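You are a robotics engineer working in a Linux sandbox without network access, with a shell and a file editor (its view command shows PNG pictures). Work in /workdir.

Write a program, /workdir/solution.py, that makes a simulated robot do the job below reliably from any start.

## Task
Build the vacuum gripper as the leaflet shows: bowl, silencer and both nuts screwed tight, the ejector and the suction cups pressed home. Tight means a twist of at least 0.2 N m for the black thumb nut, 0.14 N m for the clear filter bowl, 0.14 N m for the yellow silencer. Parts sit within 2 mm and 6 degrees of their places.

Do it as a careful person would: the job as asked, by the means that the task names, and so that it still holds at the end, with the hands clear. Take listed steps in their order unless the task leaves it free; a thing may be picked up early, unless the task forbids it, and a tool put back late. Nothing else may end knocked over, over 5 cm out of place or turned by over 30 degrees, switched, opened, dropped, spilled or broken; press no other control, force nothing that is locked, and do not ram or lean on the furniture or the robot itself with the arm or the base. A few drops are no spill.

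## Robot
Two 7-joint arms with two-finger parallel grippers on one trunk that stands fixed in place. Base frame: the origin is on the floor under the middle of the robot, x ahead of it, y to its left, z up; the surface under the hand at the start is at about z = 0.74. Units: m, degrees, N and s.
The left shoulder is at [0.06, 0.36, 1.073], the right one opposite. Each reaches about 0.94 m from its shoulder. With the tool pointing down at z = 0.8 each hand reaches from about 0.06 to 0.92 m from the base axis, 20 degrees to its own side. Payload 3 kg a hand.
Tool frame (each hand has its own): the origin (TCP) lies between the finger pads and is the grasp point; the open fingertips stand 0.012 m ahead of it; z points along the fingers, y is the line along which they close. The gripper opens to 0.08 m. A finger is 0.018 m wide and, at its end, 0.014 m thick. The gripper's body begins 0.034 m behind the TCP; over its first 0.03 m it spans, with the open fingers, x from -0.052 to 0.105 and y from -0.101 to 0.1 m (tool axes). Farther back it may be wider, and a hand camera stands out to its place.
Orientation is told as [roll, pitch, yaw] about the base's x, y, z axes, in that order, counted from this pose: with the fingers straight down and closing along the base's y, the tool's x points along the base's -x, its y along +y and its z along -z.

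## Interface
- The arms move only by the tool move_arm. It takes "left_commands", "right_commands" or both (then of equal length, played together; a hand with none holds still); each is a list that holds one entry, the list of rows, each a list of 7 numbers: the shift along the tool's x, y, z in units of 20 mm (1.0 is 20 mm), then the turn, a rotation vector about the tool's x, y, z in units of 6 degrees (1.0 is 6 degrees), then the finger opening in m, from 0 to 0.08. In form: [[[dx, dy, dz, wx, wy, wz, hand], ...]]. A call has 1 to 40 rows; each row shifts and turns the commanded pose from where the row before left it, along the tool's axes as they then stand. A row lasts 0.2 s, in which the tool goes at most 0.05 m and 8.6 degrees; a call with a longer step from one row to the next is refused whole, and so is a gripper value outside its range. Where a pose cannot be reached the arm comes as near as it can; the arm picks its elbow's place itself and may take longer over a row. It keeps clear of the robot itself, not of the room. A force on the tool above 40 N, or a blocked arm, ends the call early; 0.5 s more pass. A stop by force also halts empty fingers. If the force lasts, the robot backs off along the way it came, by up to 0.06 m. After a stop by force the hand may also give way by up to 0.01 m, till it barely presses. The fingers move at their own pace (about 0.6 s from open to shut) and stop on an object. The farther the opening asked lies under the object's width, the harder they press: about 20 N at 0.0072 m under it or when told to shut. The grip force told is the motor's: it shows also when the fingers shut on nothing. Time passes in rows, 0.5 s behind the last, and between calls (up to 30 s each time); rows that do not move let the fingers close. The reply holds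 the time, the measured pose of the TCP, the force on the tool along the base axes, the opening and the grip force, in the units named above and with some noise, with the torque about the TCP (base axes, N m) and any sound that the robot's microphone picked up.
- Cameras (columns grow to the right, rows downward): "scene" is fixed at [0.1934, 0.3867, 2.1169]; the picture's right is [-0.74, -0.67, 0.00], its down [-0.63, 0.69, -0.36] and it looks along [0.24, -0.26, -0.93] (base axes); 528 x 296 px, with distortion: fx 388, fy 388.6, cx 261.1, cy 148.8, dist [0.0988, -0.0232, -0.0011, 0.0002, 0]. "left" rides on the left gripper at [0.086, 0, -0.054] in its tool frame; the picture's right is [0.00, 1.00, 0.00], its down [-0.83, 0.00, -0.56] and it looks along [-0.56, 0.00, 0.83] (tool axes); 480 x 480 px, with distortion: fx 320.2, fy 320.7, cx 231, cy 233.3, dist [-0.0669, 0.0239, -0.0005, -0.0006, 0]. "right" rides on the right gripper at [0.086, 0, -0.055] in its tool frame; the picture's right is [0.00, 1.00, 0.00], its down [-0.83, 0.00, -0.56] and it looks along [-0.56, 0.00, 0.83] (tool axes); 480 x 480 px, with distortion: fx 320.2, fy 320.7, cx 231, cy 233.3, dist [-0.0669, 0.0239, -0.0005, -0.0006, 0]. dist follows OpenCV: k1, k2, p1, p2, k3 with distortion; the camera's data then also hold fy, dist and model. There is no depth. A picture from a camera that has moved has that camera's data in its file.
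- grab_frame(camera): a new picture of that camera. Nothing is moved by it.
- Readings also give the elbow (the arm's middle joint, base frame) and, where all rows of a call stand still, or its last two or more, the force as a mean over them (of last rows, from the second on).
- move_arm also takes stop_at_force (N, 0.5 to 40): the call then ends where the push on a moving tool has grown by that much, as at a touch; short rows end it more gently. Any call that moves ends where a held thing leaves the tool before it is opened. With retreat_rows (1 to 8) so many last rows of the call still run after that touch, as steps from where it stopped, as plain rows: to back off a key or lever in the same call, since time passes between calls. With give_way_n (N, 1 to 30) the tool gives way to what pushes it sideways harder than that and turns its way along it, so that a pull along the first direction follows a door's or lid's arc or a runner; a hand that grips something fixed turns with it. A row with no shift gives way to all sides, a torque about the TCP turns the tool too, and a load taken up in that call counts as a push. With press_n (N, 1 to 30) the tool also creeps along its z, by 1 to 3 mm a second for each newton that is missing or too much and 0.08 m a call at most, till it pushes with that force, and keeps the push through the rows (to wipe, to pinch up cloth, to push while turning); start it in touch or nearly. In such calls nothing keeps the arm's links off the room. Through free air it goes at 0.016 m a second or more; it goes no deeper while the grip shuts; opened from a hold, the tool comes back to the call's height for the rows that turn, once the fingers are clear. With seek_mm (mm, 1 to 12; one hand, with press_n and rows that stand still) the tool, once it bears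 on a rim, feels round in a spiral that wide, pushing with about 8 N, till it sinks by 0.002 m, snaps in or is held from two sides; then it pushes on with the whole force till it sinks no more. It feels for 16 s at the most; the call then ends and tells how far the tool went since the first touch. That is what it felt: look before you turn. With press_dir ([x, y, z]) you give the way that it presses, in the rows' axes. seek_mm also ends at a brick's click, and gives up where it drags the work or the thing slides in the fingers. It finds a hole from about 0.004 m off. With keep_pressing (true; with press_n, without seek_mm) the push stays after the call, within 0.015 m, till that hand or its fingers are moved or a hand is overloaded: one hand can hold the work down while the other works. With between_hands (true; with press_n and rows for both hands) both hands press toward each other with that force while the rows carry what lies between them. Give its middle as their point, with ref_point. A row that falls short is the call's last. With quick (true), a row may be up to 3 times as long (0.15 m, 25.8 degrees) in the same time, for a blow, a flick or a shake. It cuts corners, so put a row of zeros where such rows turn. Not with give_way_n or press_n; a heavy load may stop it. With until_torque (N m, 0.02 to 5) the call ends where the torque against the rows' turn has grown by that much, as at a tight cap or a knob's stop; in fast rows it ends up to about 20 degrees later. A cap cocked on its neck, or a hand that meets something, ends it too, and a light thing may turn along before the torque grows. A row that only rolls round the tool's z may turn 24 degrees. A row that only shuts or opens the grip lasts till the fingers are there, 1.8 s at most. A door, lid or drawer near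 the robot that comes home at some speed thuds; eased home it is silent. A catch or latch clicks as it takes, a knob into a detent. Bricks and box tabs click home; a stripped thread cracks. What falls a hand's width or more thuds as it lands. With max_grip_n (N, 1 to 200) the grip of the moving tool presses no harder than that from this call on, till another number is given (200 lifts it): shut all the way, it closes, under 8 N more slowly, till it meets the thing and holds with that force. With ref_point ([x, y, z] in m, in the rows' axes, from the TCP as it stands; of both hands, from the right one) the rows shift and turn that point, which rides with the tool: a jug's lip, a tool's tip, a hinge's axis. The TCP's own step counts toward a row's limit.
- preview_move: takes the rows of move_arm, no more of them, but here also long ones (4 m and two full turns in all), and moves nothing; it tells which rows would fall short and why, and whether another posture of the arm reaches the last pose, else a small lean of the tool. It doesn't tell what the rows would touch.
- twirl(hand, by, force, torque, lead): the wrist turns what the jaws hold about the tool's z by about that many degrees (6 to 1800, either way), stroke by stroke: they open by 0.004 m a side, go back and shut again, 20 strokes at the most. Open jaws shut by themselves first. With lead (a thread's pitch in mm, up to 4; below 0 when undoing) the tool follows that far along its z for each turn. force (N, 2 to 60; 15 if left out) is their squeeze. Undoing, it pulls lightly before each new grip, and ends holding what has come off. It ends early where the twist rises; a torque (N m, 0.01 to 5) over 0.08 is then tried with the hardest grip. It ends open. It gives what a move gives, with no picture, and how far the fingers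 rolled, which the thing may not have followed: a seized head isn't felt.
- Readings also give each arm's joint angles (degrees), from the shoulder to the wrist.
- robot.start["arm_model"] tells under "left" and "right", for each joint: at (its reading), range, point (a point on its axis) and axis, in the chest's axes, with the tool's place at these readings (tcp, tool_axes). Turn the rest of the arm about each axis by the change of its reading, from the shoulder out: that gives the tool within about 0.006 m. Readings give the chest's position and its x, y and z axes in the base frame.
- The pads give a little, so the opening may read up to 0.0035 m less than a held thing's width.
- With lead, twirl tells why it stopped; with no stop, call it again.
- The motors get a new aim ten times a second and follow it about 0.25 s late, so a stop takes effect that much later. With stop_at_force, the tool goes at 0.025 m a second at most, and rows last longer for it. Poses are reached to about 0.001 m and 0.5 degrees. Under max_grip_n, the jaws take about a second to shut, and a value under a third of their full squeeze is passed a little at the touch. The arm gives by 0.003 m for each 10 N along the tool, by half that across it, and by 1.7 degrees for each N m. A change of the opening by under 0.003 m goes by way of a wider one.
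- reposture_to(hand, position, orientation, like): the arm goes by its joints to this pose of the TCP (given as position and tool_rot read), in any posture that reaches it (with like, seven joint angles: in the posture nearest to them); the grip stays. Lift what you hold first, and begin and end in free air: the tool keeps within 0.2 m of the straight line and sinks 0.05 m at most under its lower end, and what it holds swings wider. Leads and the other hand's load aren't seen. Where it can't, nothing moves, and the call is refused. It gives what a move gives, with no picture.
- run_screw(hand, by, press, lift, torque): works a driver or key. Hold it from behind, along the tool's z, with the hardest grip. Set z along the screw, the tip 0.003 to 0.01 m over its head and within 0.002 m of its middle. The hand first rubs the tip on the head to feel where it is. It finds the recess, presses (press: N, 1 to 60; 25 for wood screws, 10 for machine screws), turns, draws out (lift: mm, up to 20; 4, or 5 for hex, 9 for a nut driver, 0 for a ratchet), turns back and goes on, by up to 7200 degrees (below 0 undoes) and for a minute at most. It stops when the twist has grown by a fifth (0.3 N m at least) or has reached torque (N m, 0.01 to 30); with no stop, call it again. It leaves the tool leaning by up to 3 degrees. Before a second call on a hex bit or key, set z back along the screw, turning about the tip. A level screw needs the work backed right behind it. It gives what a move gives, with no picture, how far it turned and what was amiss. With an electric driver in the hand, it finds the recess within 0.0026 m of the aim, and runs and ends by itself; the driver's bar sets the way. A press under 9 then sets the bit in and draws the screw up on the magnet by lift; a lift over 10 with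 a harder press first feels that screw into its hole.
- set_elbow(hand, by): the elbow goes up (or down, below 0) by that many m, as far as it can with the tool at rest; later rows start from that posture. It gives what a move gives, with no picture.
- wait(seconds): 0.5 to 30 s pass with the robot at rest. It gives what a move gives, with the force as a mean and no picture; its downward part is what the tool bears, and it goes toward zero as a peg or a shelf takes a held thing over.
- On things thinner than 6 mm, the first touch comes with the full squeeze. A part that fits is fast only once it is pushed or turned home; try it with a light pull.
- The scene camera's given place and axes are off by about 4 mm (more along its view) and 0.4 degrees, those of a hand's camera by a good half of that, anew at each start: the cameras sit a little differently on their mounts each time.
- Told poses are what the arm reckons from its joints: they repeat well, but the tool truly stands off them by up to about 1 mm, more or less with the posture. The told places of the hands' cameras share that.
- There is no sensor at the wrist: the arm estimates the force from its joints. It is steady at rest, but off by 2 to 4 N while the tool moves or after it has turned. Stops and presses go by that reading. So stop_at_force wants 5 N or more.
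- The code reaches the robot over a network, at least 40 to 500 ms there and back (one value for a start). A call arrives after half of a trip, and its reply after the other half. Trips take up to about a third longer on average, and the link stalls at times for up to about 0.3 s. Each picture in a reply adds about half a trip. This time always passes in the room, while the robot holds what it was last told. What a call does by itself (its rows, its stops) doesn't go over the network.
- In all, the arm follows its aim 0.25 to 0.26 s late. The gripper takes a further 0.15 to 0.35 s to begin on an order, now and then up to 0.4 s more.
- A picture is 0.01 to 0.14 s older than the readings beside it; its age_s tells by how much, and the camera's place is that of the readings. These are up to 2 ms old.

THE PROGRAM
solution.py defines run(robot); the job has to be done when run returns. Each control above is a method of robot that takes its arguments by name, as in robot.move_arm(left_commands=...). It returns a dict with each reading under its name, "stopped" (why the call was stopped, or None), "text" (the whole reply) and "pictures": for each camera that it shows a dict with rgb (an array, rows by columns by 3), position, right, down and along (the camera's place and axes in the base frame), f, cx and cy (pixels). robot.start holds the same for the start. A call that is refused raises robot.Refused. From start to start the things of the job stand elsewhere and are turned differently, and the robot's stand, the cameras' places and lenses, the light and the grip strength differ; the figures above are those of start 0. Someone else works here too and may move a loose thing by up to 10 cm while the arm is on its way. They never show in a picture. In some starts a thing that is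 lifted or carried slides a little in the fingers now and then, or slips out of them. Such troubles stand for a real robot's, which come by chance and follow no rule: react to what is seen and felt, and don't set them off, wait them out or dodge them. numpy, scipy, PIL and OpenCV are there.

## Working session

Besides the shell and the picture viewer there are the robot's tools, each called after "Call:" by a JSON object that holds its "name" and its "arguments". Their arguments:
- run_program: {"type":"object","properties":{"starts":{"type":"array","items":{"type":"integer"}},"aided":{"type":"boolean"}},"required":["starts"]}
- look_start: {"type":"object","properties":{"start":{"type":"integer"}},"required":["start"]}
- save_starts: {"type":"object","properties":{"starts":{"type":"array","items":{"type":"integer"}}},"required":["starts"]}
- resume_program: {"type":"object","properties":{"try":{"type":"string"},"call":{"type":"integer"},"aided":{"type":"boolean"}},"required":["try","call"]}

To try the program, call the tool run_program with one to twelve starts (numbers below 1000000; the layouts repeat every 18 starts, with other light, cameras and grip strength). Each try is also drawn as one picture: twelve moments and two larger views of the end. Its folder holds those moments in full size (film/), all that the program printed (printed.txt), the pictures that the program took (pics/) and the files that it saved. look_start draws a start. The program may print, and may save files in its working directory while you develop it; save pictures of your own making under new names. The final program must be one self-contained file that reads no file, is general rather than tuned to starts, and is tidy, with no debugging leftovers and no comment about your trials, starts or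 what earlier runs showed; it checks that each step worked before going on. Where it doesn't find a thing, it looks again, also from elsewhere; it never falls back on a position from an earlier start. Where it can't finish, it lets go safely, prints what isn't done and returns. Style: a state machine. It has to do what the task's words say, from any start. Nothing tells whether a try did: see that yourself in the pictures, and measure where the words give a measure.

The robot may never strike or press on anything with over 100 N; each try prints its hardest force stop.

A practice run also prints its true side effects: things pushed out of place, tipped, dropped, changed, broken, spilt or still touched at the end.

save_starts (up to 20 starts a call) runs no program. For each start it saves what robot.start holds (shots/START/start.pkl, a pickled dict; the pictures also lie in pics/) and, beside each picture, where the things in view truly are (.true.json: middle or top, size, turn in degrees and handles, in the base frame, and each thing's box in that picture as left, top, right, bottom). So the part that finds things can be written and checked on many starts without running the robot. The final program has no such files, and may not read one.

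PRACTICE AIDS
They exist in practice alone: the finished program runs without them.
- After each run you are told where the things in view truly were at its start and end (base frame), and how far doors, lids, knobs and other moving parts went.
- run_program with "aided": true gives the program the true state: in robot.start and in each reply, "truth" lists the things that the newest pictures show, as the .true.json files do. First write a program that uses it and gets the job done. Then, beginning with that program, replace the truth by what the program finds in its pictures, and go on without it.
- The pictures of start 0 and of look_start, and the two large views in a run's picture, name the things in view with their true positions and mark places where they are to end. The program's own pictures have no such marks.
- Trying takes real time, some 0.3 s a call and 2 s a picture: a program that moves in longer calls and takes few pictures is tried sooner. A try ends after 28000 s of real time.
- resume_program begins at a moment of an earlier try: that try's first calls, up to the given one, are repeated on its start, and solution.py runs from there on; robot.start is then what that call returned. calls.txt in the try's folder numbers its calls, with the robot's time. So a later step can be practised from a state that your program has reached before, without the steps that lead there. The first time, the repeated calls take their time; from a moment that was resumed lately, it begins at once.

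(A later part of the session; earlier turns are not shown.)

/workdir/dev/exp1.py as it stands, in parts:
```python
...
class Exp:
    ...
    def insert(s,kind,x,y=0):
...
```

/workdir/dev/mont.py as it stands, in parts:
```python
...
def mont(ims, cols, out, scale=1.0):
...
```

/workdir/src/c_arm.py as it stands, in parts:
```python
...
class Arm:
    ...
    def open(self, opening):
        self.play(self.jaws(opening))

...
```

```bash
cd /workdir && grep -v '^$' runs/017_start36/printed.txt | sed 's/  */ /g' | cut -c1-200 | head -75
```

```text
world 15
BODY to [370. 100. 0.] -90.0
PLAN body left [589. 185. 22.] -89.0 0 room 13
grip l 33.8 [588.7 185.3 21.7] F [-3.3 2.2 5.7] Tz 0.22 w 40.2 g 28 
body down l 39.8 [370.4 100.3 22.2] F [-2.5 1.3 -1.7] Tz -0.05 w 40.2 g 28 | body rel [0. 0.] foot 0 yaw 0 tilt 0 body [0.37, 0.1] -90 t0
PLAN filter left [485. 147. 44.] -45.0 0 room 19
grip l 55.6 [485.1 146.7 44.1] F [-0.8 -0.4 1.2] Tz -0.09 w 10.9 g 28 
hover l 60.8 [370.9 123.3 93.9] F [-1.8 1.4 4.8] Tz 0.06 w 10.9 g 28 | element rel [-23. 0.] foot 50 yaw 112 tilt 1 body [0.371, 0.1] -90 t0
 in-hand change [0.6 0.1 0.2] 1
entry l 62.3 [370.7 123.5 85.3] F [-2.4 0.8 4. ] Tz -0.08 w 10.9 g 28 | element rel [-23. 0.] foot 41 yaw 112 tilt 1 body [0.371, 0.1] -90 t0
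lowered 0.0 l 67.1 [370.9 123.5 56.1] F [-1.7 0.1 -0.8] Tz 0.05 w 10.9 g 28 | element rel [-23. 0.] foot 12 yaw 112 tilt 0 body [0.371, 0.1] -90 t0
done l 70.3 [371. 123.8 104.5] F [-0.6 0.2 0.2] Tz -0.07 w 19.9 g 0 | element rel [-23. 0.] foot 12 yaw 112 tilt 0 body [0.371, 0.1] -90 t0
PLAN bowl right [ 503. -104. 32.] 15.0 0 room 17
grip r 86.2 [ 502.8 -104.1 30.7] F [-1.1 -0.1 0.2] Tz 0.16 w 25.7 g 28 
hover r 92.0 [370.1 123.6 102.8] F [-0.7 2. 2.7] Tz 0.19 w 25.7 g 28 | bowl rel [-24. -1.] foot 72 yaw 55 tilt 1 body [0.371, 0.1] -90 t0
 in-hand change [ 0.1 0.1 -0.1] 1
entry r 94.5 [371. 123.5 93.4] F [0. 2. 0.] Tz 0.2 w 25.7 g 28 | bowl rel [-24. 0.] foot 63 yaw 55 tilt 1 body [0.371, 0.1] -90 t0
lowered 2.9 r 99.0 [371.7 124.2 68.6] F [-0.1 -0.7 1.7] Tz 0.09 w 25.7 g 28 | bowl rel [-24. 0.] foot 38 yaw 55 tilt 1 body [0.371, 0.1] -90 t0
done r 102.0 [370.9 123.6 104.6] F [ 0.3 -0.3 -1.8] Tz 0.15 w 34.7 g 0 | bowl rel [-24. 0.] foot 35 yaw 55 tilt 0 body [0.371, 0.1] -90 t0
hold r 111.6 [371.2 20.7 57.1] F [-0.3 -0.9 2.1] Tz 0.22 w 5.5 g 28 | bowl rel [-24. 0.] foot 35 yaw 55 tilt 0 body [0.371, 0.1] -90 t0
 s0 hF -0.9 l 124.7 [371.5 122.4 65.4] F [0.2 1.4 1.8] Tz 0.04 w 25.4 g 28 | bowl rel [-24. -0.4] foot 34 yaw -28 tilt 0 body [0.372, 0.099] -91 t0
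 s1 hF 0.1 l 128.9 [371.5 123.2 65. ] F [-1.9 3.5 6.5] Tz 0.05 w 25.7 g 28 | bowl rel [-24. 0.] foot 34 yaw -115 tilt 0 body [0.371, 0.099] -90 t0
 s2 hF -0.1 l 132.8 [371.2 123.1 64.2] F [-1. 2. 3.6] Tz 0.05 w 25.7 g 28 | bowl rel [-24. 0.] foot 34 yaw 161 tilt 0 body [0.371, 0.099] -90 t0
 s3 hF 0.6 l 137.1 [370.9 122.6 64.2] F [-2.7 3.8 4.5] Tz 0.14 w 25.7 g 28 | bowl rel [-24. 0.] foot 33 yaw 77 tilt 0 body [0.371, 0.099] -90 t0
 s4 hF -0.6 l 141.3 [370.7 122.5 63.5] F [0.3 2.7 5.6] Tz 0.06 w 25.4 g 28 | bowl rel [-24. 0.] foot 33 yaw -8 tilt 0 body [0.371, 0.099] -90 t0
 s5 hF 0.2 l 146.1 [370.8 122.8 63.4] F [-3.3 2.3 2.7] Tz 0.01 w 25.7 g 29 | bowl rel [-24. 0.] foot 32 yaw -93 tilt 0 body [0.371, 0.099] -90 t0
 s6 hF -1.3 l 150.3 [371.1 122.6 63. ] F [-1.9 3.7 5.2] Tz -0.02 w 25.7 g 28 | bowl rel [-24. 0.] foot 32 yaw -177 tilt 0 body [0.371, 0.099] -90 t0
 s7 hF -0.4 l 154.5 [371.2 123. 62.4] F [-2. 2.6 6.9] Tz 0.06 w 25.7 g 28 | bowl rel [-24. 0.] foot 32 yaw 99 tilt 0 body [0.371, 0.099] -90 t0
 s8 hF -0.8 l 158.5 [371. 122.9 62. ] F [-3.3 2. 4.3] Tz 0.2 w 25.4 g 28 | bowl rel [-24. 0.] foot 31 yaw 14 tilt 0 body [0.371, 0.099] -90 t0
 s9 hF -1.0 l 162.6 [371.4 122.5 61.8] F [-4.9 3.6 4.3] Tz 0.13 w 25.7 g 28 | bowl rel [-24. 1.] foot 31 yaw -70 tilt 0 body [0.371, 0.099] -90 t0
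 s10 hF -2.2 l 167.2 [371.4 123. 61.5] F [-2.4 4.4 5.5] Tz 0.09 w 25.7 g 28 | bowl rel [-24. 0.] foot 31 yaw -155 tilt 0 body [0.371, 0.099] -90 t0
 s11 hF 0.7 l 171.9 [371.1 122.8 60.9] F [-3.6 4. 4. ] Tz 0.03 w 25.7 g 27 | bowl rel [-24. 0.] foot 30 yaw 121 tilt 0 body [0.371, 0.099] -90 t0
 s12 hF -3.1 l 176.7 [372.3 122.7 60.6] F [1. 1.3 3.9] Tz 0.28 w 25.7 g 28 | bowl rel [-24. 0.2] foot 30 yaw 55 tilt 0 body [0.372, 0.099] -92 t0
 s13 hF -5.0 l 180.8 [372.6 122.2 59.8] F [-0.5 1.9 5.5] Tz 0.37 w 25.7 g 28 | bowl rel [-24. 0.2] foot 30 yaw 55 tilt 0 body [0.372, 0.099] -92 t0
 s14 hF -5.0 l 185.0 [372.7 122.5 59.6] F [1.6 1.6 3.1] Tz 0.29 w 25.7 g 28 | bowl rel [-24. 0.2] foot 30 yaw 55 tilt 0 body [0.372, 0.099] -92 t0
 s15 hF -3.5 l 189.2 [372.5 122.7 60.1] F [1.6 2.2 4.7] Tz 0.13 w 25.7 g 28 | bowl rel [-24. 0.2] foot 30 yaw 55 tilt 0 body [0.372, 0.099] -92 t0
 s16 hF -4.7 l 193.5 [372.6 122.3 59.4] F [2.5 3.9 1.7] Tz 0.18 w 25.7 g 28 | bowl rel [-24. 0.2] foot 30 yaw 55 tilt 0 body [0.372, 0.099] -92 t0
 s17 hF -2.3 l 197.7 [373. 122.6 60.2] F [2. 2.2 2.4] Tz 0.41 w 25.7 g 28 | bowl rel [-24. -0.4] foot 30 yaw 54 tilt 0 body [0.372, 0.098] -91 t0
 s18 hF -2.9 l 202.5 [372.5 122. 59.8] F [0.1 0.7 3.6] Tz 0.17 w 25.7 g 28 | bowl rel [-24. 0.2] foot 30 yaw 55 tilt 0 body [0.372, 0.098] -92 t0
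 s19 hF -3.6 l 206.9 [372.3 122.1 59.9] F [-0.9 1.3 4.8] Tz 0.37 w 25.7 g 28 | bowl rel [-24. 0.6] foot 30 yaw 55 tilt 0 body [0.371, 0.098] -91 t0
screwed l 211.2 [374.2 242.7 129.6] F [-0.9 -0.4 -1.8] Tz -0.15 w 33.5 g 0 | bowl rel [-24. -0.4] foot 30 yaw 55 tilt 0 body [0.372, 0.098] -91 t0
PLAN ejector right [ 463. -108. 44.] 45.0 0 room 31
grip r 227.7 [ 462.8 -107.8 44.6] F [ 0.4 -1. -0.3] Tz -0.08 w 10.9 g 28 
hover r 233.2 [371.1 73.7 93.9] F [-0.5 0.1 0. ] Tz 0.11 w 10.9 g 28 | ejector rel [24. -0.6] foot 49 yaw -137 tilt 1 body [0.372, 0.098] -91 t0
 in-hand change [ 0.1 0.1 -0.3] 1
entry r 237.7 [371.6 73.6 85. ] F [-0.1 1.1 0.8] Tz -0.02 w 10.9 g 28 | ejector rel [24. 0.4] foot 41 yaw -137 tilt 1 body [0.372, 0.098] -91 t0
lowered 4.5 r 242.1 [371.6 73.6 61.1] F [-0.2 -1.2 -0.3] Tz 0.02 w 10.9 g 28 | ejector rel [24. 0.4] foot 17 yaw -137 tilt 0 body [0.372, 0.098] -91 t0
 press 4.5 r 242.9 [371.6 73.7 61.1] F [-1.1 -2.3 2.7] Tz 0.03 w 10.9 g 28 | ejector rel [24. 0.4] foot 17 yaw -137 tilt 0 body [0.372, 0.098] -91 t0
 press 4.4 r 243.7 [371.4 73.6 61. ] F [ 1.4 -2.4 6.5] Tz 0.05 w 10.9 g 28 | ejector rel [24. 0.4] foot 17 yaw -137 tilt 0 body [0.372, 0.098] -91 t0
 press 3.7 r 244.4 [371.5 73.6 60.3] F [ 2.7 -1.7 8.8] Tz 0.11 w 10.9 g 28 | ejector rel [24. 0.4] foot 16 yaw -137 tilt 0 body [0.372, 0.098] -91 t0
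 press 1.1 r 245.2 [371.5 73.6 57.7] F [ 2.1 -0.7 7.9] Tz 0.05 w 10.9 g 28 snap | ejector rel [24. 0.4] foot 13 yaw -137 tilt 0 body [0.372, 0.098] -91 t0
done r 249.6 [371.3 73.4 105.2] F [-0.1 -0.1 -2.1] Tz -0.04 w 19.9 g 0 | ejector rel [24. 0.4] foot 13 yaw -137 tilt 0 body [0.371, 0.098] -91 t0
PLAN silencer right [ 690. -124. 40.] 45.0 0 room 44
grip r 260.8 [ 689.9 -124.2 40.7] F [ 1.1 -2.5 -1.6] Tz 0.04 w 25.4 g 28 
hover r 267.2 [370.9 73.7 112.8] F [ 0.8 -1.2 -2.4] Tz 0.1 w 25.4 g 28 | silencer rel [24. 0.4] foot 72 yaw -12 tilt 0 body [0.371, 0.098] -91 t0
 in-hand change [ 0. -0.1 -0.1] 0
entry r 272.7 [370.9 73.7 103.4] F [-0.2 -0.5 0.3] Tz 0.1 w 25.4 g 28 | silencer rel [24. 0.4] foot 63 yaw -12 tilt 0 body [0.371, 0.098] -91 t0
lowered 3.0 r 277.0 [369.9 73.7 78.7] F [-0.8 0.3 -2.7] Tz 0.01 w 25.4 g 28 | silencer rel [24. -0.6] foot 38 yaw -12 tilt 0 body [0.371, 0.098] -91 t0
done r 279.8 [369.8 73.5 104.9] F [-1.2 -2. -3.9] Tz 0.04 w 34.3 g 0 | silencer rel [24. 0.4] foot 35 yaw -1 tilt 0 body [0.371, 0.098] -91 t0
hold l 288.9 [372. 177.6 57.7] F [-1.2 1.6 -0.6] Tz 0.02 w 5.1 g 28 | silencer rel [24. 0.4] foot 35 yaw -1 tilt 0 body [0.371, 0.098] -91 t0
 s0 hF 1.1 r 298.3 [370. 57.8 98.3] F [-0.5 -2.7 -1.9] Tz -0.3 w 0.0 g 20 | silencer rel [24. 0.4] foot 35 yaw -1 tilt 0 body [0.371, 0.098] -91 t0
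 s1 hF 0.4 r 302.5 [370. 57.6 97.9] F [-0.4 -2.1 -3.2] Tz -0.08 w 0.0 g 22 | silencer rel [24. 0.4] foot 35 yaw -1 tilt 0 body [0.371, 0.098] -91 t0
 s2 hF 0.0 r 306.7 [369.6 57.4 97.6] F [ 1.9 -1.5 -1.6] Tz -0.27 w 0.0 g 22 | silencer rel [24. 0.4] foot 35 yaw -1 tilt 0 body [0.371, 0.098] -91 t0
 s3 hF -0.5 r 311.1 [370.3 57.3 97.1] F [-0.4 -1.3 -1.3] Tz -0.29 w 0.0 g 22 | silencer rel [24. 0.4] foot 35 yaw -1 tilt 0 body [0.371, 0.098] -91 t0
 s4 hF -0.1 r 315.8 [369.9 57.3 96.7] F [-0.2 -1.3 -1.5] Tz -0.14 w 0.0 g 22 | silencer rel [24. 0.4] foot 35 yaw -1 tilt 0 body [0.371, 0.098] -91 t0
 s5 hF 0.3 r 320.4 [369.8 57.6 96.6] F [ 1.5 0.1 -2.3] Tz -0.29 w 0.0 g 22 | silencer rel [24. 0.4] foot 35 yaw -1 tilt 0 body [0.371, 0.098] -91 t0
 s6 hF -0.4 r 325.0 [369.8 58.3 96.5] F [-0.2 -1.9 -2.7] Tz -0.11 w 0.0 g 22 | silencer rel [24. 0.4] foot 35 yaw -1 tilt 0 body [0.371, 0.098] -91 t0
 s7 hF -0.5 r 329.2 [369.7 57.8 96.1] F [ 1. -0.9 -0.8] Tz -0.16 w 0.0 g 22 | silencer rel [24. 0.4] foot 35 yaw -1 tilt 0 body [0.371, 0.098] -91 t0
 s8 hF -0.3 r 333.4 [369.6 57.9 95.6] F [ 0.7 -2. -3.4] Tz -0.18 w 0.0 g 21 | silencer rel [24. 0.4] foot 35 yaw -1 tilt 0 body [0.371, 0.098] -91 t0
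 s9 hF 0.4 r 337.6 [369.7 57.8 95.1] F [-1.6 -2.6 -3.9] Tz -0.12 w 0.0 g 22 | silencer rel [24. 0.4] foot 35 yaw -1 tilt 0 body [0.371, 0.098] -91 t0
 s10 hF 1.7 r 341.7 [369.6 57.5 94.9] F [-1.3 -2. -1.5] Tz -0.08 w 0.0 g 22 | silencer rel [24. 0.4] foot 35 yaw -1 tilt 0 body [0.371, 0.098] -91 t0
 s11 hF 1.0 r 346.1 [370. 57.7 94.4] F [-0.4 -1.9 -2.5] Tz 0.01 w 0.0 g 22 | silencer rel [24. 0.4] foot 35 yaw -1 tilt 0 body [0.371, 0.098] -91 t0
 s12 hF 1.2 r 350.8 [370.2 57.9 93.4] F [-1.6 0. -2.4] Tz -0.04 w 0.0 g 22 | silencer rel [24. 0.4] foot 35 yaw -1 tilt 0 body [0.371, 0.098] -91 t0
 s13 hF 1.4 r 355.0 [370.2 57.8 92.9] F [ 1.1 -1.3 -2.6] Tz -0.2 w 0.0 g 22 | silencer rel [24. 0.4] foot 35 yaw -2 tilt 0 body [0.371, 0.098] -91 t0
 s14 hF 0.7 r 359.4 [370.6 57.4 92.9] F [ 0.5 0. -2.2] Tz -0.15 w 0.0 g 22 | silencer rel [24. 0.4] foot 35 yaw -6 tilt 0 body [0.371, 0.098] -91 t0
```

```bash
cd /workdir && grep -v '^$' runs/017_start36/printed.txt | sed 's/  */ /g; s/ tilt 0//; s/ t0//; s/ g 28//' | cut -c1-170 | tail -n +81; python -c "
import pickle,glob
for f in sorted(glob.glob('runs/017_start36/*turner*.pkl')+glob.glob('runs/017_start36/*block*.pkl')):
    r=pickle.load(open(f,'rb'))['read']; print(f,r['left_joint angles'],r['right_joint angles'],r['left_elbow'],r['right_elbow'])
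"; ls -l --time-style=full-iso runs/017_start36/*.pkl | awk '{print $7,$9}' | sed -n '1p;10p;16p;17p;18p;19p;30p;60p'; sed -n '150,153p' runs/017_start36/calls.txt | cut -c1-300
```

```text
screwed r 385.4 [368.1 -63.5 129.9] F [-1. 1.1 -1.5] Tz -0.13 w 33.9 g 0 | silencer rel [24. 0.4] foot 35 yaw -9 body [0.371, 0.098] -91
PLAN bar left [576. 324. 15.] -11.999999999999972 0 room 38
grip l 402.6 [576.1 324. 14.1] F [ 3.4 -0.9 -1.7] Tz 0.05 w 19.5 
hover l 408.0 [407.7 173.2 80. ] F [ 3.2 -2.7 -4.4] Tz 0.01 w 19.5 | bar rel [-76. -0.3] foot 66 yaw -180 body [0.371, 0.098] -91
 in-hand change [-0.9 0.1 0.1] 0
entry l 409.6 [407. 173.6 70.9] F [ 3.2 -1.5 -4.6] Tz 0.11 w 19.5 | bar rel [-76. -0.3] foot 57 yaw -180 body [0.371, 0.098] -91
lowered 0.0 l 414.2 [407.5 173.1 44.1] F [-1.1 0.6 0. ] Tz 0.14 w 19.5 | bar rel [-76. -0.3] foot 30 yaw -180 body [0.371, 0.098] -91
done l 417.8 [407.1 173.6 105.2] F [ 1.6 0.9 -0.3] Tz -0.19 w 28.5 g 0 | bar rel [-76. -0.3] foot 30 yaw -180 body [0.371, 0.098] -91
PLAN bar left [681. 408. 15.] -86.0 0 room 32
grip l 432.3 [682. 408.1 13.2] F [-4. 0.6 3.7] Tz -0.03 w 19.5 
hover l 439.4 [403.7 21.8 80.2] F [-1.6 0. -0.7] Tz -0.13 w 19.5 | bar rel [76. -0.7] foot 67 yaw 0 body [0.371, 0.098] -91
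 in-hand change [ 0.4 -0.6 -0.2] 0
entry l 442.9 [404.9 21.6 71.2] F [-0.1 -0.1 0.5] Tz -0.01 w 19.5 | bar rel [76. 0.3] foot 58 yaw 0 body [0.371, 0.098] -91
lowered 0.1 l 447.7 [405.2 21. 43.2] F [-0.7 1.9 0.3] Tz -0.06 w 19.5 | bar rel [76. 0.3] foot 30 yaw 0 body [0.371, 0.098] -91
done l 451.1 [405.3 21.2 104.8] F [-2. 1.5 -1.6] Tz -0.15 w 28.5 g 0 | bar rel [76. 0.3] foot 30 yaw 0 body [0.371, 0.098] -91
PLAN nut left [606. 461. 15.] -15.0 0 room 99
grip l 466.2 [605.4 461. 12.8] F [-0.8 0.1 0.1] Tz -0.04 w 23.8 
hover l 472.7 [372.8 175.4 79.5] F [-2.3 2.5 1.4] Tz -0.01 w 23.8 | nut rel [-77. 0.7] foot 67 yaw 128 body [0.371, 0.098] -91
 in-hand change [-0.2 0.2 0.3] 0
entry l 475.2 [372.4 174.6 70.3] F [-2.5 1.9 2.1] Tz -0.11 w 23.8 | nut rel [-76. -0.3] foot 58 yaw 128 body [0.371, 0.098] -91
lowered -0.4 l 477.7 [371.8 174.7 58.4] F [-0.9 0.6 1.8] Tz 0.17 w 23.8 | nut rel [-76. -0.3] foot 46 yaw 128 body [0.371, 0.098] -91
done l 480.9 [371.8 174.7 105.4] F [-1.1 1.9 -1.8] Tz -0.02 w 32.8 g 0 | nut rel [-76. 0.] foot 46 yaw 127 body [0.371, 0.098] -90
hold r 491.8 [370.5 18.7 57.5] F [-3.2 -2.3 -2.2] Tz -0.07 w 5.5 | nut rel [-76. 0.] foot 46 yaw 127 body [0.371, 0.098] -90
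 s0 hF -0.9 l 500.1 [371.5 173.8 60.7] F [-2.7 2.5 7.2] Tz -0.01 w 23.8 | nut rel [-76. 0.] foot 46 yaw 19 body [0.371, 0.098] -90
 s1 hF -1.4 l 504.5 [371.2 173.4 60.5] F [-3. -0.3 3.8] Tz 0.0 w 24.2 | nut rel [-76. 0.] foot 45 yaw -90 body [0.371, 0.098] -90
 s2 hF -1.5 l 509.1 [371.3 173.5 60.3] F [-3.6 1.8 3.7] Tz 0.05 w 24.2 | nut rel [-76. 0.] foot 45 yaw 162 body [0.371, 0.097] -90
 s3 hF -2.5 l 513.5 [371.4 173.8 59.7] F [-1.6 1.3 4.3] Tz 0.04 w 23.8 | nut rel [-76. 0.] foot 45 yaw 52 body [0.371, 0.098] -90
 s4 hF -1.1 l 518.3 [371. 173.5 60. ] F [-4.6 4. 5.4] Tz 0.13 w 24.2 | nut rel [-76. 0.] foot 44 yaw -57 body [0.371, 0.098] -90
 s5 hF -2.0 l 523.3 [371.3 173.7 59.5] F [-3.6 0.2 2.8] Tz 0.06 w 24.2 | nut rel [-76. 0.] foot 44 yaw -164 body [0.371, 0.098] -90
 s6 hF -1.8 l 528.1 [371.4 173.7 59.3] F [-2.9 4.2 6.1] Tz 0.13 w 24.2 | nut rel [-76. 0.] foot 44 yaw 88 body [0.371, 0.098] -90
 s7 hF -1.3 l 532.5 [371.1 173.7 58.8] F [-5.6 2.2 6.2] Tz 0.1 w 24.2 | nut rel [-76. 0.] foot 44 yaw -21 body [0.371, 0.098] -90
 s8 hF -2.4 l 537.3 [371.1 173.6 58.1] F [-3.4 1.9 5.2] Tz -0.03 w 23.8 | nut rel [-76. 0.] foot 43 yaw -130 body [0.371, 0.098] -90
 s9 hF -2.0 l 541.9 [371.1 173.5 58.5] F [-5.4 1.2 7.6] Tz 0.01 w 24.2 | nut rel [-76. 0.] foot 43 yaw 122 body [0.371, 0.098] -90
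 s10 hF -0.4 l 546.9 [371. 173.4 57.8] F [-4.1 1. 5.3] Tz 0.04 w 24.2 | nut rel [-76. 0.] foot 43 yaw 14 body [0.371, 0.098] -90
 s11 hF -1.0 l 551.7 [371.6 173.8 57.7] F [-0.3 0.9 3.8] Tz 0.1 w 23.8 | nut rel [-76. 0.] foot 42 yaw -95 body [0.371, 0.097] -90
 s12 hF 0.8 l 556.1 [371.4 173.8 57.5] F [-3.5 1.5 5.2] Tz 0.01 w 24.2 | nut rel [-76. 0.] foot 42 yaw 156 body [0.371, 0.098] -90
 s13 hF -0.9 l 560.5 [370.7 173.7 56.9] F [-2.4 2. 5.8] Tz 0.08 w 23.8 | nut rel [-76. 0.] foot 42 yaw 48 body [0.371, 0.098] -90
 s14 hF -0.7 l 565.3 [370.7 173.6 56.4] F [-2.7 2.1 4. ] Tz 0.0 w 24.2 | nut rel [-76. 0.] foot 41 yaw -60 body [0.371, 0.098] -90
 s15 hF -0.6 l 570.5 [370.6 173.7 56.5] F [-3.1 0.1 4.8] Tz 0.17 w 24.2 | nut rel [-76. 0.] foot 41 yaw -168 body [0.371, 0.098] -90
 s16 hF -0.9 l 575.7 [371.1 174. 56. ] F [-2.5 2. 6.6] Tz 0.08 w 23.8 | nut rel [-76. 0.] foot 41 yaw 82 body [0.371, 0.098] -90
 s17 hF -2.7 l 580.2 [370.8 173.8 55.4] F [-1.8 4.6 5.6] Tz 0.07 w 24.2 | nut rel [-76. 0.] foot 41 yaw -27 body [0.371, 0.098] -90
 s18 hF -1.7 l 585.2 [371.1 173.9 55.7] F [-3.8 1.8 8.3] Tz -0.04 w 24.2 | nut rel [-76. 0.] foot 40 yaw -136 body [0.371, 0.098] -90
 s19 hF -1.5 l 590.6 [370.8 173.7 55.2] F [-3.1 1.9 7. ] Tz 0.2 w 23.8 | nut rel [-76. 0.] foot 40 yaw 115 body [0.371, 0.098] -90
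 s20 hF -3.6 l 595.6 [371.5 173.4 54. ] F [-0.2 1. 0.2] Tz 0.27 w 24.2 | nut rel [-76. -0.3] foot 40 yaw 89 body [0.371, 0.098] -91
 s21 hF -3.9 l 600.2 [371.2 173.4 53.6] F [-4. -0.2 7.7] Tz 0.51 w 23.8 | nut rel [-76. -0.3] foot 40 yaw 85 body [0.371, 0.098] -91
 s22 hF -2.5 l 604.6 [371.8 173.9 53.7] F [0.2 2.8 1.5] Tz 0.37 w 23.8 | nut rel [-76. -0.3] foot 40 yaw 83 body [0.371, 0.098] -91
 s23 hF -5.3 l 609.2 [371.6 173.6 54. ] F [0.4 4.8 4. ] Tz 0.12 w 23.8 | nut rel [-76. -0.3] foot 40 yaw 83 body [0.371, 0.098] -91
 s24 hF -2.6 l 613.8 [371.3 173.7 53.7] F [-1. 1.7 1.5] Tz 0.25 w 23.8 | nut rel [-76. 0.] foot 40 yaw 81 body [0.371, 0.098] -90
 s25 hF -1.7 l 618.1 [371.3 173.4 53.7] F [-2.4 0.1 0.2] Tz 0.08 w 23.8 | nut rel [-76. -0.3] foot 40 yaw 81 body [0.371, 0.098] -91
 s26 hF -3.3 l 622.7 [371.3 173.7 53.7] F [-1.6 1.2 1.3] Tz 0.1 w 23.8 | nut rel [-76. 0.] foot 40 yaw 79 body [0.371, 0.098] -90
 s27 hF -6.6 l 627.5 [371.4 173.8 53.7] F [-4.7 3.2 4.4] Tz 0.16 w 23.8 | nut rel [-76. 0.] foot 40 yaw 79 body [0.371, 0.098] -90
screwed l 632.2 [371.2 293.9 129.5] F [-2.2 1.3 -0.4] Tz 0.12 w 33.9 g 0 | nut rel [-138. -17.] foot 0 yaw 51 body [0.371, 0.098] -90
PLAN nut left [354. 237. 16.] -105.00000000000003 -18 room 8
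grip l 649.2 [354.4 236.9 15.8] F [-2.2 1.4 -0.1] Tz 0.06 w 24.2 
hover l 654.6 [370.3 23.1 82.3] F [-1.6 -0.5 0.3] Tz 0.04 w 24.2 | nut rel [76. -1.] foot 66 yaw 66 tilt 1 body [0.371, 0.098] -90
 in-hand change [-0. -0.3 -0.5] 1
entry l 657.1 [371.1 22.7 73. ] F [-0.1 -0.7 0.2] Tz 0.05 w 24.2 | nut rel [76. -0.] foot 57 yaw 66 tilt 1 body [0.371, 0.098] -90
lowered -0.2 l 659.6 [370.7 22.3 61.6] F [0.6 1.4 0.3] Tz 0.11 w 24.2 | nut rel [76. -0.] foot 46 yaw 66 body [0.371, 0.097] -90
done l 662.8 [371. 22.3 104.6] F [ 0.3 1.8 -1.7] Tz -0.09 w 33.1 g 0 | nut rel [76. -0.] foot 46 yaw 66 body [0.371, 0.097] -90
hold l 668.6 [370.8 176.4 57.1] F [-2.5 2.7 -2.9] Tz 0.1 w 23.8 | nut rel [-76. 0.] foot 40 yaw 80 body [0.371, 0.097] -90
 s0 hF -1.4 r 681.6 [369.7 21.3 59.2] F [-4.1 -4.5 0.5] Tz -0.16 w 23.8 | nut rel [76. -1.] foot 46 yaw -41 body [0.371, 0.098] -90
 s1 hF -2.3 r 686.6 [369.8 21. 59.1] F [-3.2 -4.7 1.7] Tz -0.26 w 24.2 | nut rel [76. -1.] foot 45 yaw -150 body [0.371, 0.097] -90
 s2 hF -0.7 r 691.6 [369.7 21. 58.5] F [-4.1 -4.3 0.2] Tz -0.19 w 24.2 | nut rel [76. -1.] foot 45 yaw 102 body [0.371, 0.097] -90
 s3 hF -0.5 r 696.6 [369.9 20.9 57.4] F [-1.6 -2.3 3.4] Tz -0.15 w 23.8 | nut rel [76. -1.] foot 45 yaw -8 body [0.371, 0.097] -90
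 s4 hF -1.3 r 700.8 [369.9 21.2 57.8] F [-1.8 -2.3 1.6] Tz -0.17 w 24.2 | nut rel [76. -1.] foot 44 yaw -116 body [0.371, 0.097] -90
 s5 hF -1.4 r 705.0 [369.8 21.1 57.8] F [-3.8 -4.9 1.5] Tz -0.27 w 24.2 | nut rel [76. -1.] foot 44 yaw 136 body [0.371, 0.097] -90
 s6 hF -0.6 r 709.6 [370.1 21.6 57.3] F [-1.7 -3.3 2.7] Tz -0.2 w 24.2 | nut rel [76. -0.] foot 44 yaw 27 body [0.37, 0.098] -90
 s7 hF -1.5 r 714.2 [369.7 21.1 56.7] F [-4.9 -3.8 1.3] Tz -0.45 w 24.2 | nut rel [76. -1.] foot 44 yaw -81 body [0.371, 0.098] -90
 s8 hF 2.0 r 719.2 [369.8 21.2 56.6] F [-5.6 -3.2 2.8] Tz -0.23 w 23.8 | nut rel [76. -0.] foot 43 yaw 170 body [0.371, 0.098] -90
 s9 hF 0.6 r 724.0 [369.9 21.5 56.7] F [-1.9 -4.2 2.6] Tz -0.21 w 24.2 | nut rel [76. -1.] foot 43 yaw 61 body [0.371, 0.098] -90
 s10 hF -1.0 r 729.6 [369.9 21. 55.6] F [-3. -4.1 -1.2] Tz -0.05 w 24.2 | nut rel [76. -1.] foot 43 yaw -48 body [0.371, 0.098] -90
 s11 hF -0.9 r 734.2 [370. 21.1 55.9] F [-3.1 -3.5 0.3] Tz -0.01 w 23.8 g 29 | nut rel [76. -1.] foot 42 yaw -157 body [0.371, 0.098] -90
 s12 hF 0.7 r 738.6 [369.9 21.2 55.5] F [-1.2 -3.2 0.4] Tz -0.38 w 24.2 | nut rel [76. -1.] foot 42 yaw 95 body [0.371, 0.098] -90
 s13 hF -1.9 r 743.4 [370.1 21. 54.8] F [-0.7 -1.7 1. ] Tz -0.14 w 23.8 | nut rel [76. -0.] foot 42 yaw -13 body [0.371, 0.097] -90
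 s14 hF -2.0 r 748.0 [369.9 21.5 55. ] F [-1.3 -4. -0.6] Tz -0.35 w 24.2 | nut rel [76. -1.] foot 41 yaw -122 body [0.371, 0.098] -90
 s15 hF 0.2 r 752.5 [369.9 21.2 54.5] F [-3.2 -2.3 0.6] Tz -0.1 w 24.2 | nut rel [76. -1.] foot 41 yaw 130 body [0.371, 0.098] -90
 s16 hF -1.8 r 757.6 [370. 21.8 54.6] F [-4.1 -1.7 3.1] Tz -0.2 w 23.8 | nut rel [76. -1.] foot 41 yaw 22 body [0.371, 0.098] -90
 s17 hF -0.4 r 762.4 [369.5 21.1 54. ] F [-2.9 -2.3 1.2] Tz 0.01 w 24.2 | nut rel [76. -1.] foot 41 yaw -87 body [0.371, 0.098] -90
 s18 hF 1.2 r 766.8 [369.8 21.4 53.6] F [-0.7 1. -1. ] Tz -0.31 w 24.2 | nut rel [76. -1.] foot 40 yaw 164 body [0.371, 0.097] -90
 s19 hF -1.5 r 771.6 [369.4 21.3 53.6] F [-3.1 -2.1 0.6] Tz -0.24 w 24.2 | nut rel [76. -1.] foot 40 yaw 56 body [0.371, 0.098] -90
BLOCKED stopped in row 13 (right hand): the force on the tool passed its limit at 40 N (the readings are from after the stop); the commanded pose is now the measured one
at l 771.6 [371.4 176.5 56.6] F [ 1.5 4.7 -0.7] Tz 0.19 w 23.8 g 29 
at r 776.6 [368.5 21.2 52.5] F [-0.5 -0.9 -1.1] Tz 0.06 w 23.8 
runs/017_start36/017_turner.pkl [12.5, 2.5, 24.2, 158.2, -2.5, 19.8, -51.3] [3.7, 31.6, 46.2, 145.4, 32.9, -7.0, -81.7] [0.1402, 0.3082, 1.385] [0.27, -0.287, 1.3119]
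runs/017_start36/032_turner.pkl [19.5, 10.3, 11.5, 156.2, 87.3, 19.6, -145.3] [18.3, 17.6, 34.0, 132.9, -17.7, 34.1, -23.1] [0.183, 0.299, 1.3689] [0.1979, -0.2661, 1.354]
runs/017_start36/053_turner.pkl [30.2, -1.3, 0.7, 163.1, 0.5, 18.3, -59.7] [34.4, 23.6, 20.6, 137.2, 85.1, 6.9, -121.8] [0.124, 0.321, 1.3911] [0.2061, -0.2252, 1.332]
runs/017_start36/062_turner.pkl [18.2, 10.5, 13.2, 156.1, 89.4, 19.2, -146.3] [19.3, 17.1, 29.4, 138.4, -18.4, 28.0, -25.9] [0.184, 0.299, 1.3691] [0.1992, -0.2681, 1.3539]
runs/017_start36/063_blocked.pkl [18.2, 10.7, 13.2, 156.0, 89.5, 19.0, -146.4] [35.6, 23.0, 13.2, 137.6, -14.5, 20.7, 25.4] [0.1849, 0.299, 1.369] [0.21, -0.2299, 1.332]
runs/017_start36/064_blocked.pkl [18.1, 10.7, 13.1, 155.9, 88.6, 19.2, -146.3] [21.4, 25.5, 25.6, 136.8, -29.0, 22.6, -32.8] [0.1849, 0.299, 1.369] [0.2361, -0.253, 1.3259]
01:43:44.189998154 runs/017_start36/000_body_far.pkl
01:44:30.976405956 runs/017_start36/009_filter_done.pkl
01:45:03.977257959 runs/017_start36/015_bowl_done.pkl
01:45:06.787595551 runs/017_start36/016_holder.pkl
01:45:20.127267536 runs/017_start36/017_turner.pkl
01:48:42.916431979 runs/017_start36/018_bowl_screwed.pkl
01:49:51.567372267 runs/017_start36/029_silencer_hover.pkl
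02:05:22.033295937 runs/017_start36/059_nut_hover.pkl
150 267.3 s grab_frame
151 268.8 s move_arm
152 269.7 s move_arm
153 270.7 s move_arm
```

```bash
cd /workdir && for d in runs/013_start* runs/014_start*; do echo $d $(ls -l --time-style=+%T $d/s0l.pkl $d/s5r.pkl $d/film.png | awk '{print $6}'); done; python - <<'E'
import pickle,glob,os
p=None
for f in sorted(glob.glob('runs/017_start36/*.pkl')):
    r=pickle.load(open(f,'rb'))['read']; t=os.path.getmtime(f)
    if p: print(os.path.basename(f)[:-4],'%.0f/%.0f'%(r['t']-p[0],t-p[1]),end='; ')
    p=(r['t'],t)
r=pickle.load(open('runs/017_start36/032_turner.pkl','rb'))['read']; print(r['text'])
r=pickle.load(open('runs/017_start36/064_blocked.pkl','rb'))['read']; print(r['text'])
import sys,numpy as np,cv2
sys.path.insert(0,'dev'); from mont import mont
ims=[np.ascontiguousarray(pickle.load(open(f'runs/017_start36/{n}.pkl','rb'))['rgb'][::-1,::-1,::-1]) for n in('032_turner','063_blocked','064_blocked')]
mont(ims,3,'view/a.png')
E
nproc; ps aux --sort=-%cpu | head -5 | cut -c1-150
```

```text
runs/013_start18 00:00:00 01:33:45 01:34:04
runs/013_start19 00:00:00 01:34:07 01:34:28
runs/013_start20 00:00:00 01:33:46 01:34:04
runs/013_start21 00:00:00 01:33:45 01:34:04
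runs/013_start22 00:00:00 01:33:27 01:33:46
runs/013_start23 00:00:00 01:33:46 01:34:07
runs/013_start24 00:00:00 01:33:27 01:33:48
runs/013_start25 00:00:00 01:33:27 01:33:46
runs/013_start26 00:00:00 01:33:27 01:33:46
runs/014_start27 00:00:00 01:34:54 01:35:14
runs/014_start28 00:00:00 01:34:57 01:35:17
runs/014_start29 00:00:00 01:35:16 01:35:34
runs/014_start30 00:00:00 01:34:58 01:35:18
runs/014_start31 00:00:00 01:34:55 01:35:15
runs/014_start32 00:00:00 01:35:18 01:35:36
runs/014_start33 00:00:00 01:35:14 01:35:35
runs/014_start34 00:00:00 01:35:19 01:35:38
runs/014_start35 00:00:00 01:35:32 01:35:49
001_body_near 4/3; 002_body_grip 5/4; 003_body_placed 9/12; 004_filter_far 2/3; 005_filter_near 4/3; 006_filter_grip 7/6; 007_filter_high 3/4; 008_filter_hover 2/2; 009_filter_done 10/9; 010_bowl_far 8/6; 011_bowl_near 4/3; 012_bowl_grip 5/5; 013_bowl_high 4/7; 014_bowl_hover 2/3; 015_bowl_done 10/11; 016_holder 2/3; 017_turner 11/13; 018_bowl_screwed 94/203; 019_ejector_far 10/9; 020_ejector_near 4/3; 021_ejector_grip 5/4; 022_ejector_high 4/4; 023_ejector_hover 2/3; 024_ejector_done 16/20; 025_silencer_far 4/3; 026_silencer_near 3/4; 027_silencer_grip 4/4; 028_silencer_high 5/10; 029_silencer_hover 2/4; 030_silencer_done 13/17; 031_holder 6/5; 032_turner 4/7; 033_silencer_screwed 94/208; 034_bar_far 10/10; 035_bar_near 4/3; 036_bar_grip 5/4; 037_bar_high 4/4; 038_bar_hover 2/3; 039_bar_done 10/11; 040_bar_far 4/3; 041_bar_near 4/3; 042_bar_grip 7/7; 043_bar_high 5/7; 044_bar_hover 2/2; 045_bar_done 12/13; 046_nut_far 4/4; 047_nut_near 4/3; 048_nut_grip 7/6; 049_nut_high 5/6; 050_nut_hover 2/3; 051_nut_done 8/11; 052_holder 6/4; 053_turner 7/12; 054_nut_screwed 137/549; 055_nut_far 9/12; 056_nut_near 2/2; 057_nut_grip 7/6; 058_nut_high 4/5; 059_nut_hover 2/3; 060_nut_done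 8/9; 061_holder 3/3; 062_turner 7/14; 063_blocked 99/324; 064_blocked 5/1; t: 290.3
left_position: [0.372, 0.1776, 0.7977]
left_tool_rot: [-0.2, -25.0, -90.9]
left_ft_force: [-1.0, 1.8, -0.1]
left_torque: [-0.01, -0.03, 0.08]
left_gripper_width: 0.0051
left_gripper_force: 27.7
left_joint angles: [19.5, 10.3, 11.5, 156.2, 87.3, 19.6, -145.3]
left_elbow: [0.183, 0.299, 1.3689]
right_position: [0.3697, 0.0574, 0.87]
right_tool_rot: [0.2, 0.3, 89.0]
right_ft_force: [-1.6, -1.2, -1.8]
right_torque: [0.22, -0.08, -0.08]
right_gripper_width: 0.0343
right_gripper_force: 0.1
right_joint angles: [18.3, 17.6, 34.0, 132.9, -17.7, 34.1, -23.1]
right_elbow: [0.1979, -0.2661, 1.354]
right hand out of reach, approached as far as the arm can: row 4 (row 4: the arm would meet the other arm; short by 0.017 m and 0.0 degrees)
right joints allow a turn about the tool's z of: [60.0, -10.0]
chest position: [0.0001, -0.0001, 1.0731]
chest axes: [[1.0, 0.0001, 0.0], [-0.0001, 1.0, 0.0], [0.0, 0.0, 1.0]]
t: 776.6
left_position: [0.3725, 0.1764, 0.7966]
left_tool_rot: [0.0, -25.2, -90.7]
left_ft_force: [-0.3, 3.8, 0.6]
left_torque: [-0.21, 0.08, -0.09]
left_gripper_width: 0.0238
left_gripper_force: 28.1
left_joint angles: [18.1, 10.7, 13.1, 155.9, 88.6, 19.2, -146.3]
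left_elbow: [0.1849, 0.299, 1.369]
right_position: [0.3685, 0.0212, 0.7925]
right_tool_rot: [0.0, 0.1, 104.6]
right_ft_force: [-0.5, -0.9, -1.1]
right_torque: [0.37, 0.06, 0.06]
right_gripper_width: 0.0238
right_gripper_force: 27.8
right_joint angles: [21.4, 25.5, 25.6, 136.8, -29.0, 22.6, -32.8]
right_elbow: [0.2361, -0.253, 1.3259]
right joints allow a turn about the tool's z of: [220.0, -200.0]
chest position: [0.0001, 0.0, 1.0731]
chest axes: [[1.0, 0.0, 0.0], [0.0, 1.0, 0.0], [0.0, 0.0, 1.0]]
stops so far: 1, the hardest at 40 N
stopped in row 13 (right hand): the force on the tool passed its limit at 40 N (the readings are from after the stop); the commanded pose is now the measured one
2
USER       PID %CPU %MEM    VSZ   RSS TTY      STAT START   TIME COMMAND
root         1  0.2  0.3  64960 13064 ?        S<Ll 00:12   0:21 /process_api --firecracker-init --addr 0.0.0.0:2024 --max-ws-buffer-size 32768 --bloc
root      2484  0.1  0.0      0     0 ?        I    02:11   0:00 [kdamond.0]
root      1962  0.0  0.0      0     0 ?        I    01:33   0:00 [kworker/0:1-cgroup_pidlist_destroy]
```

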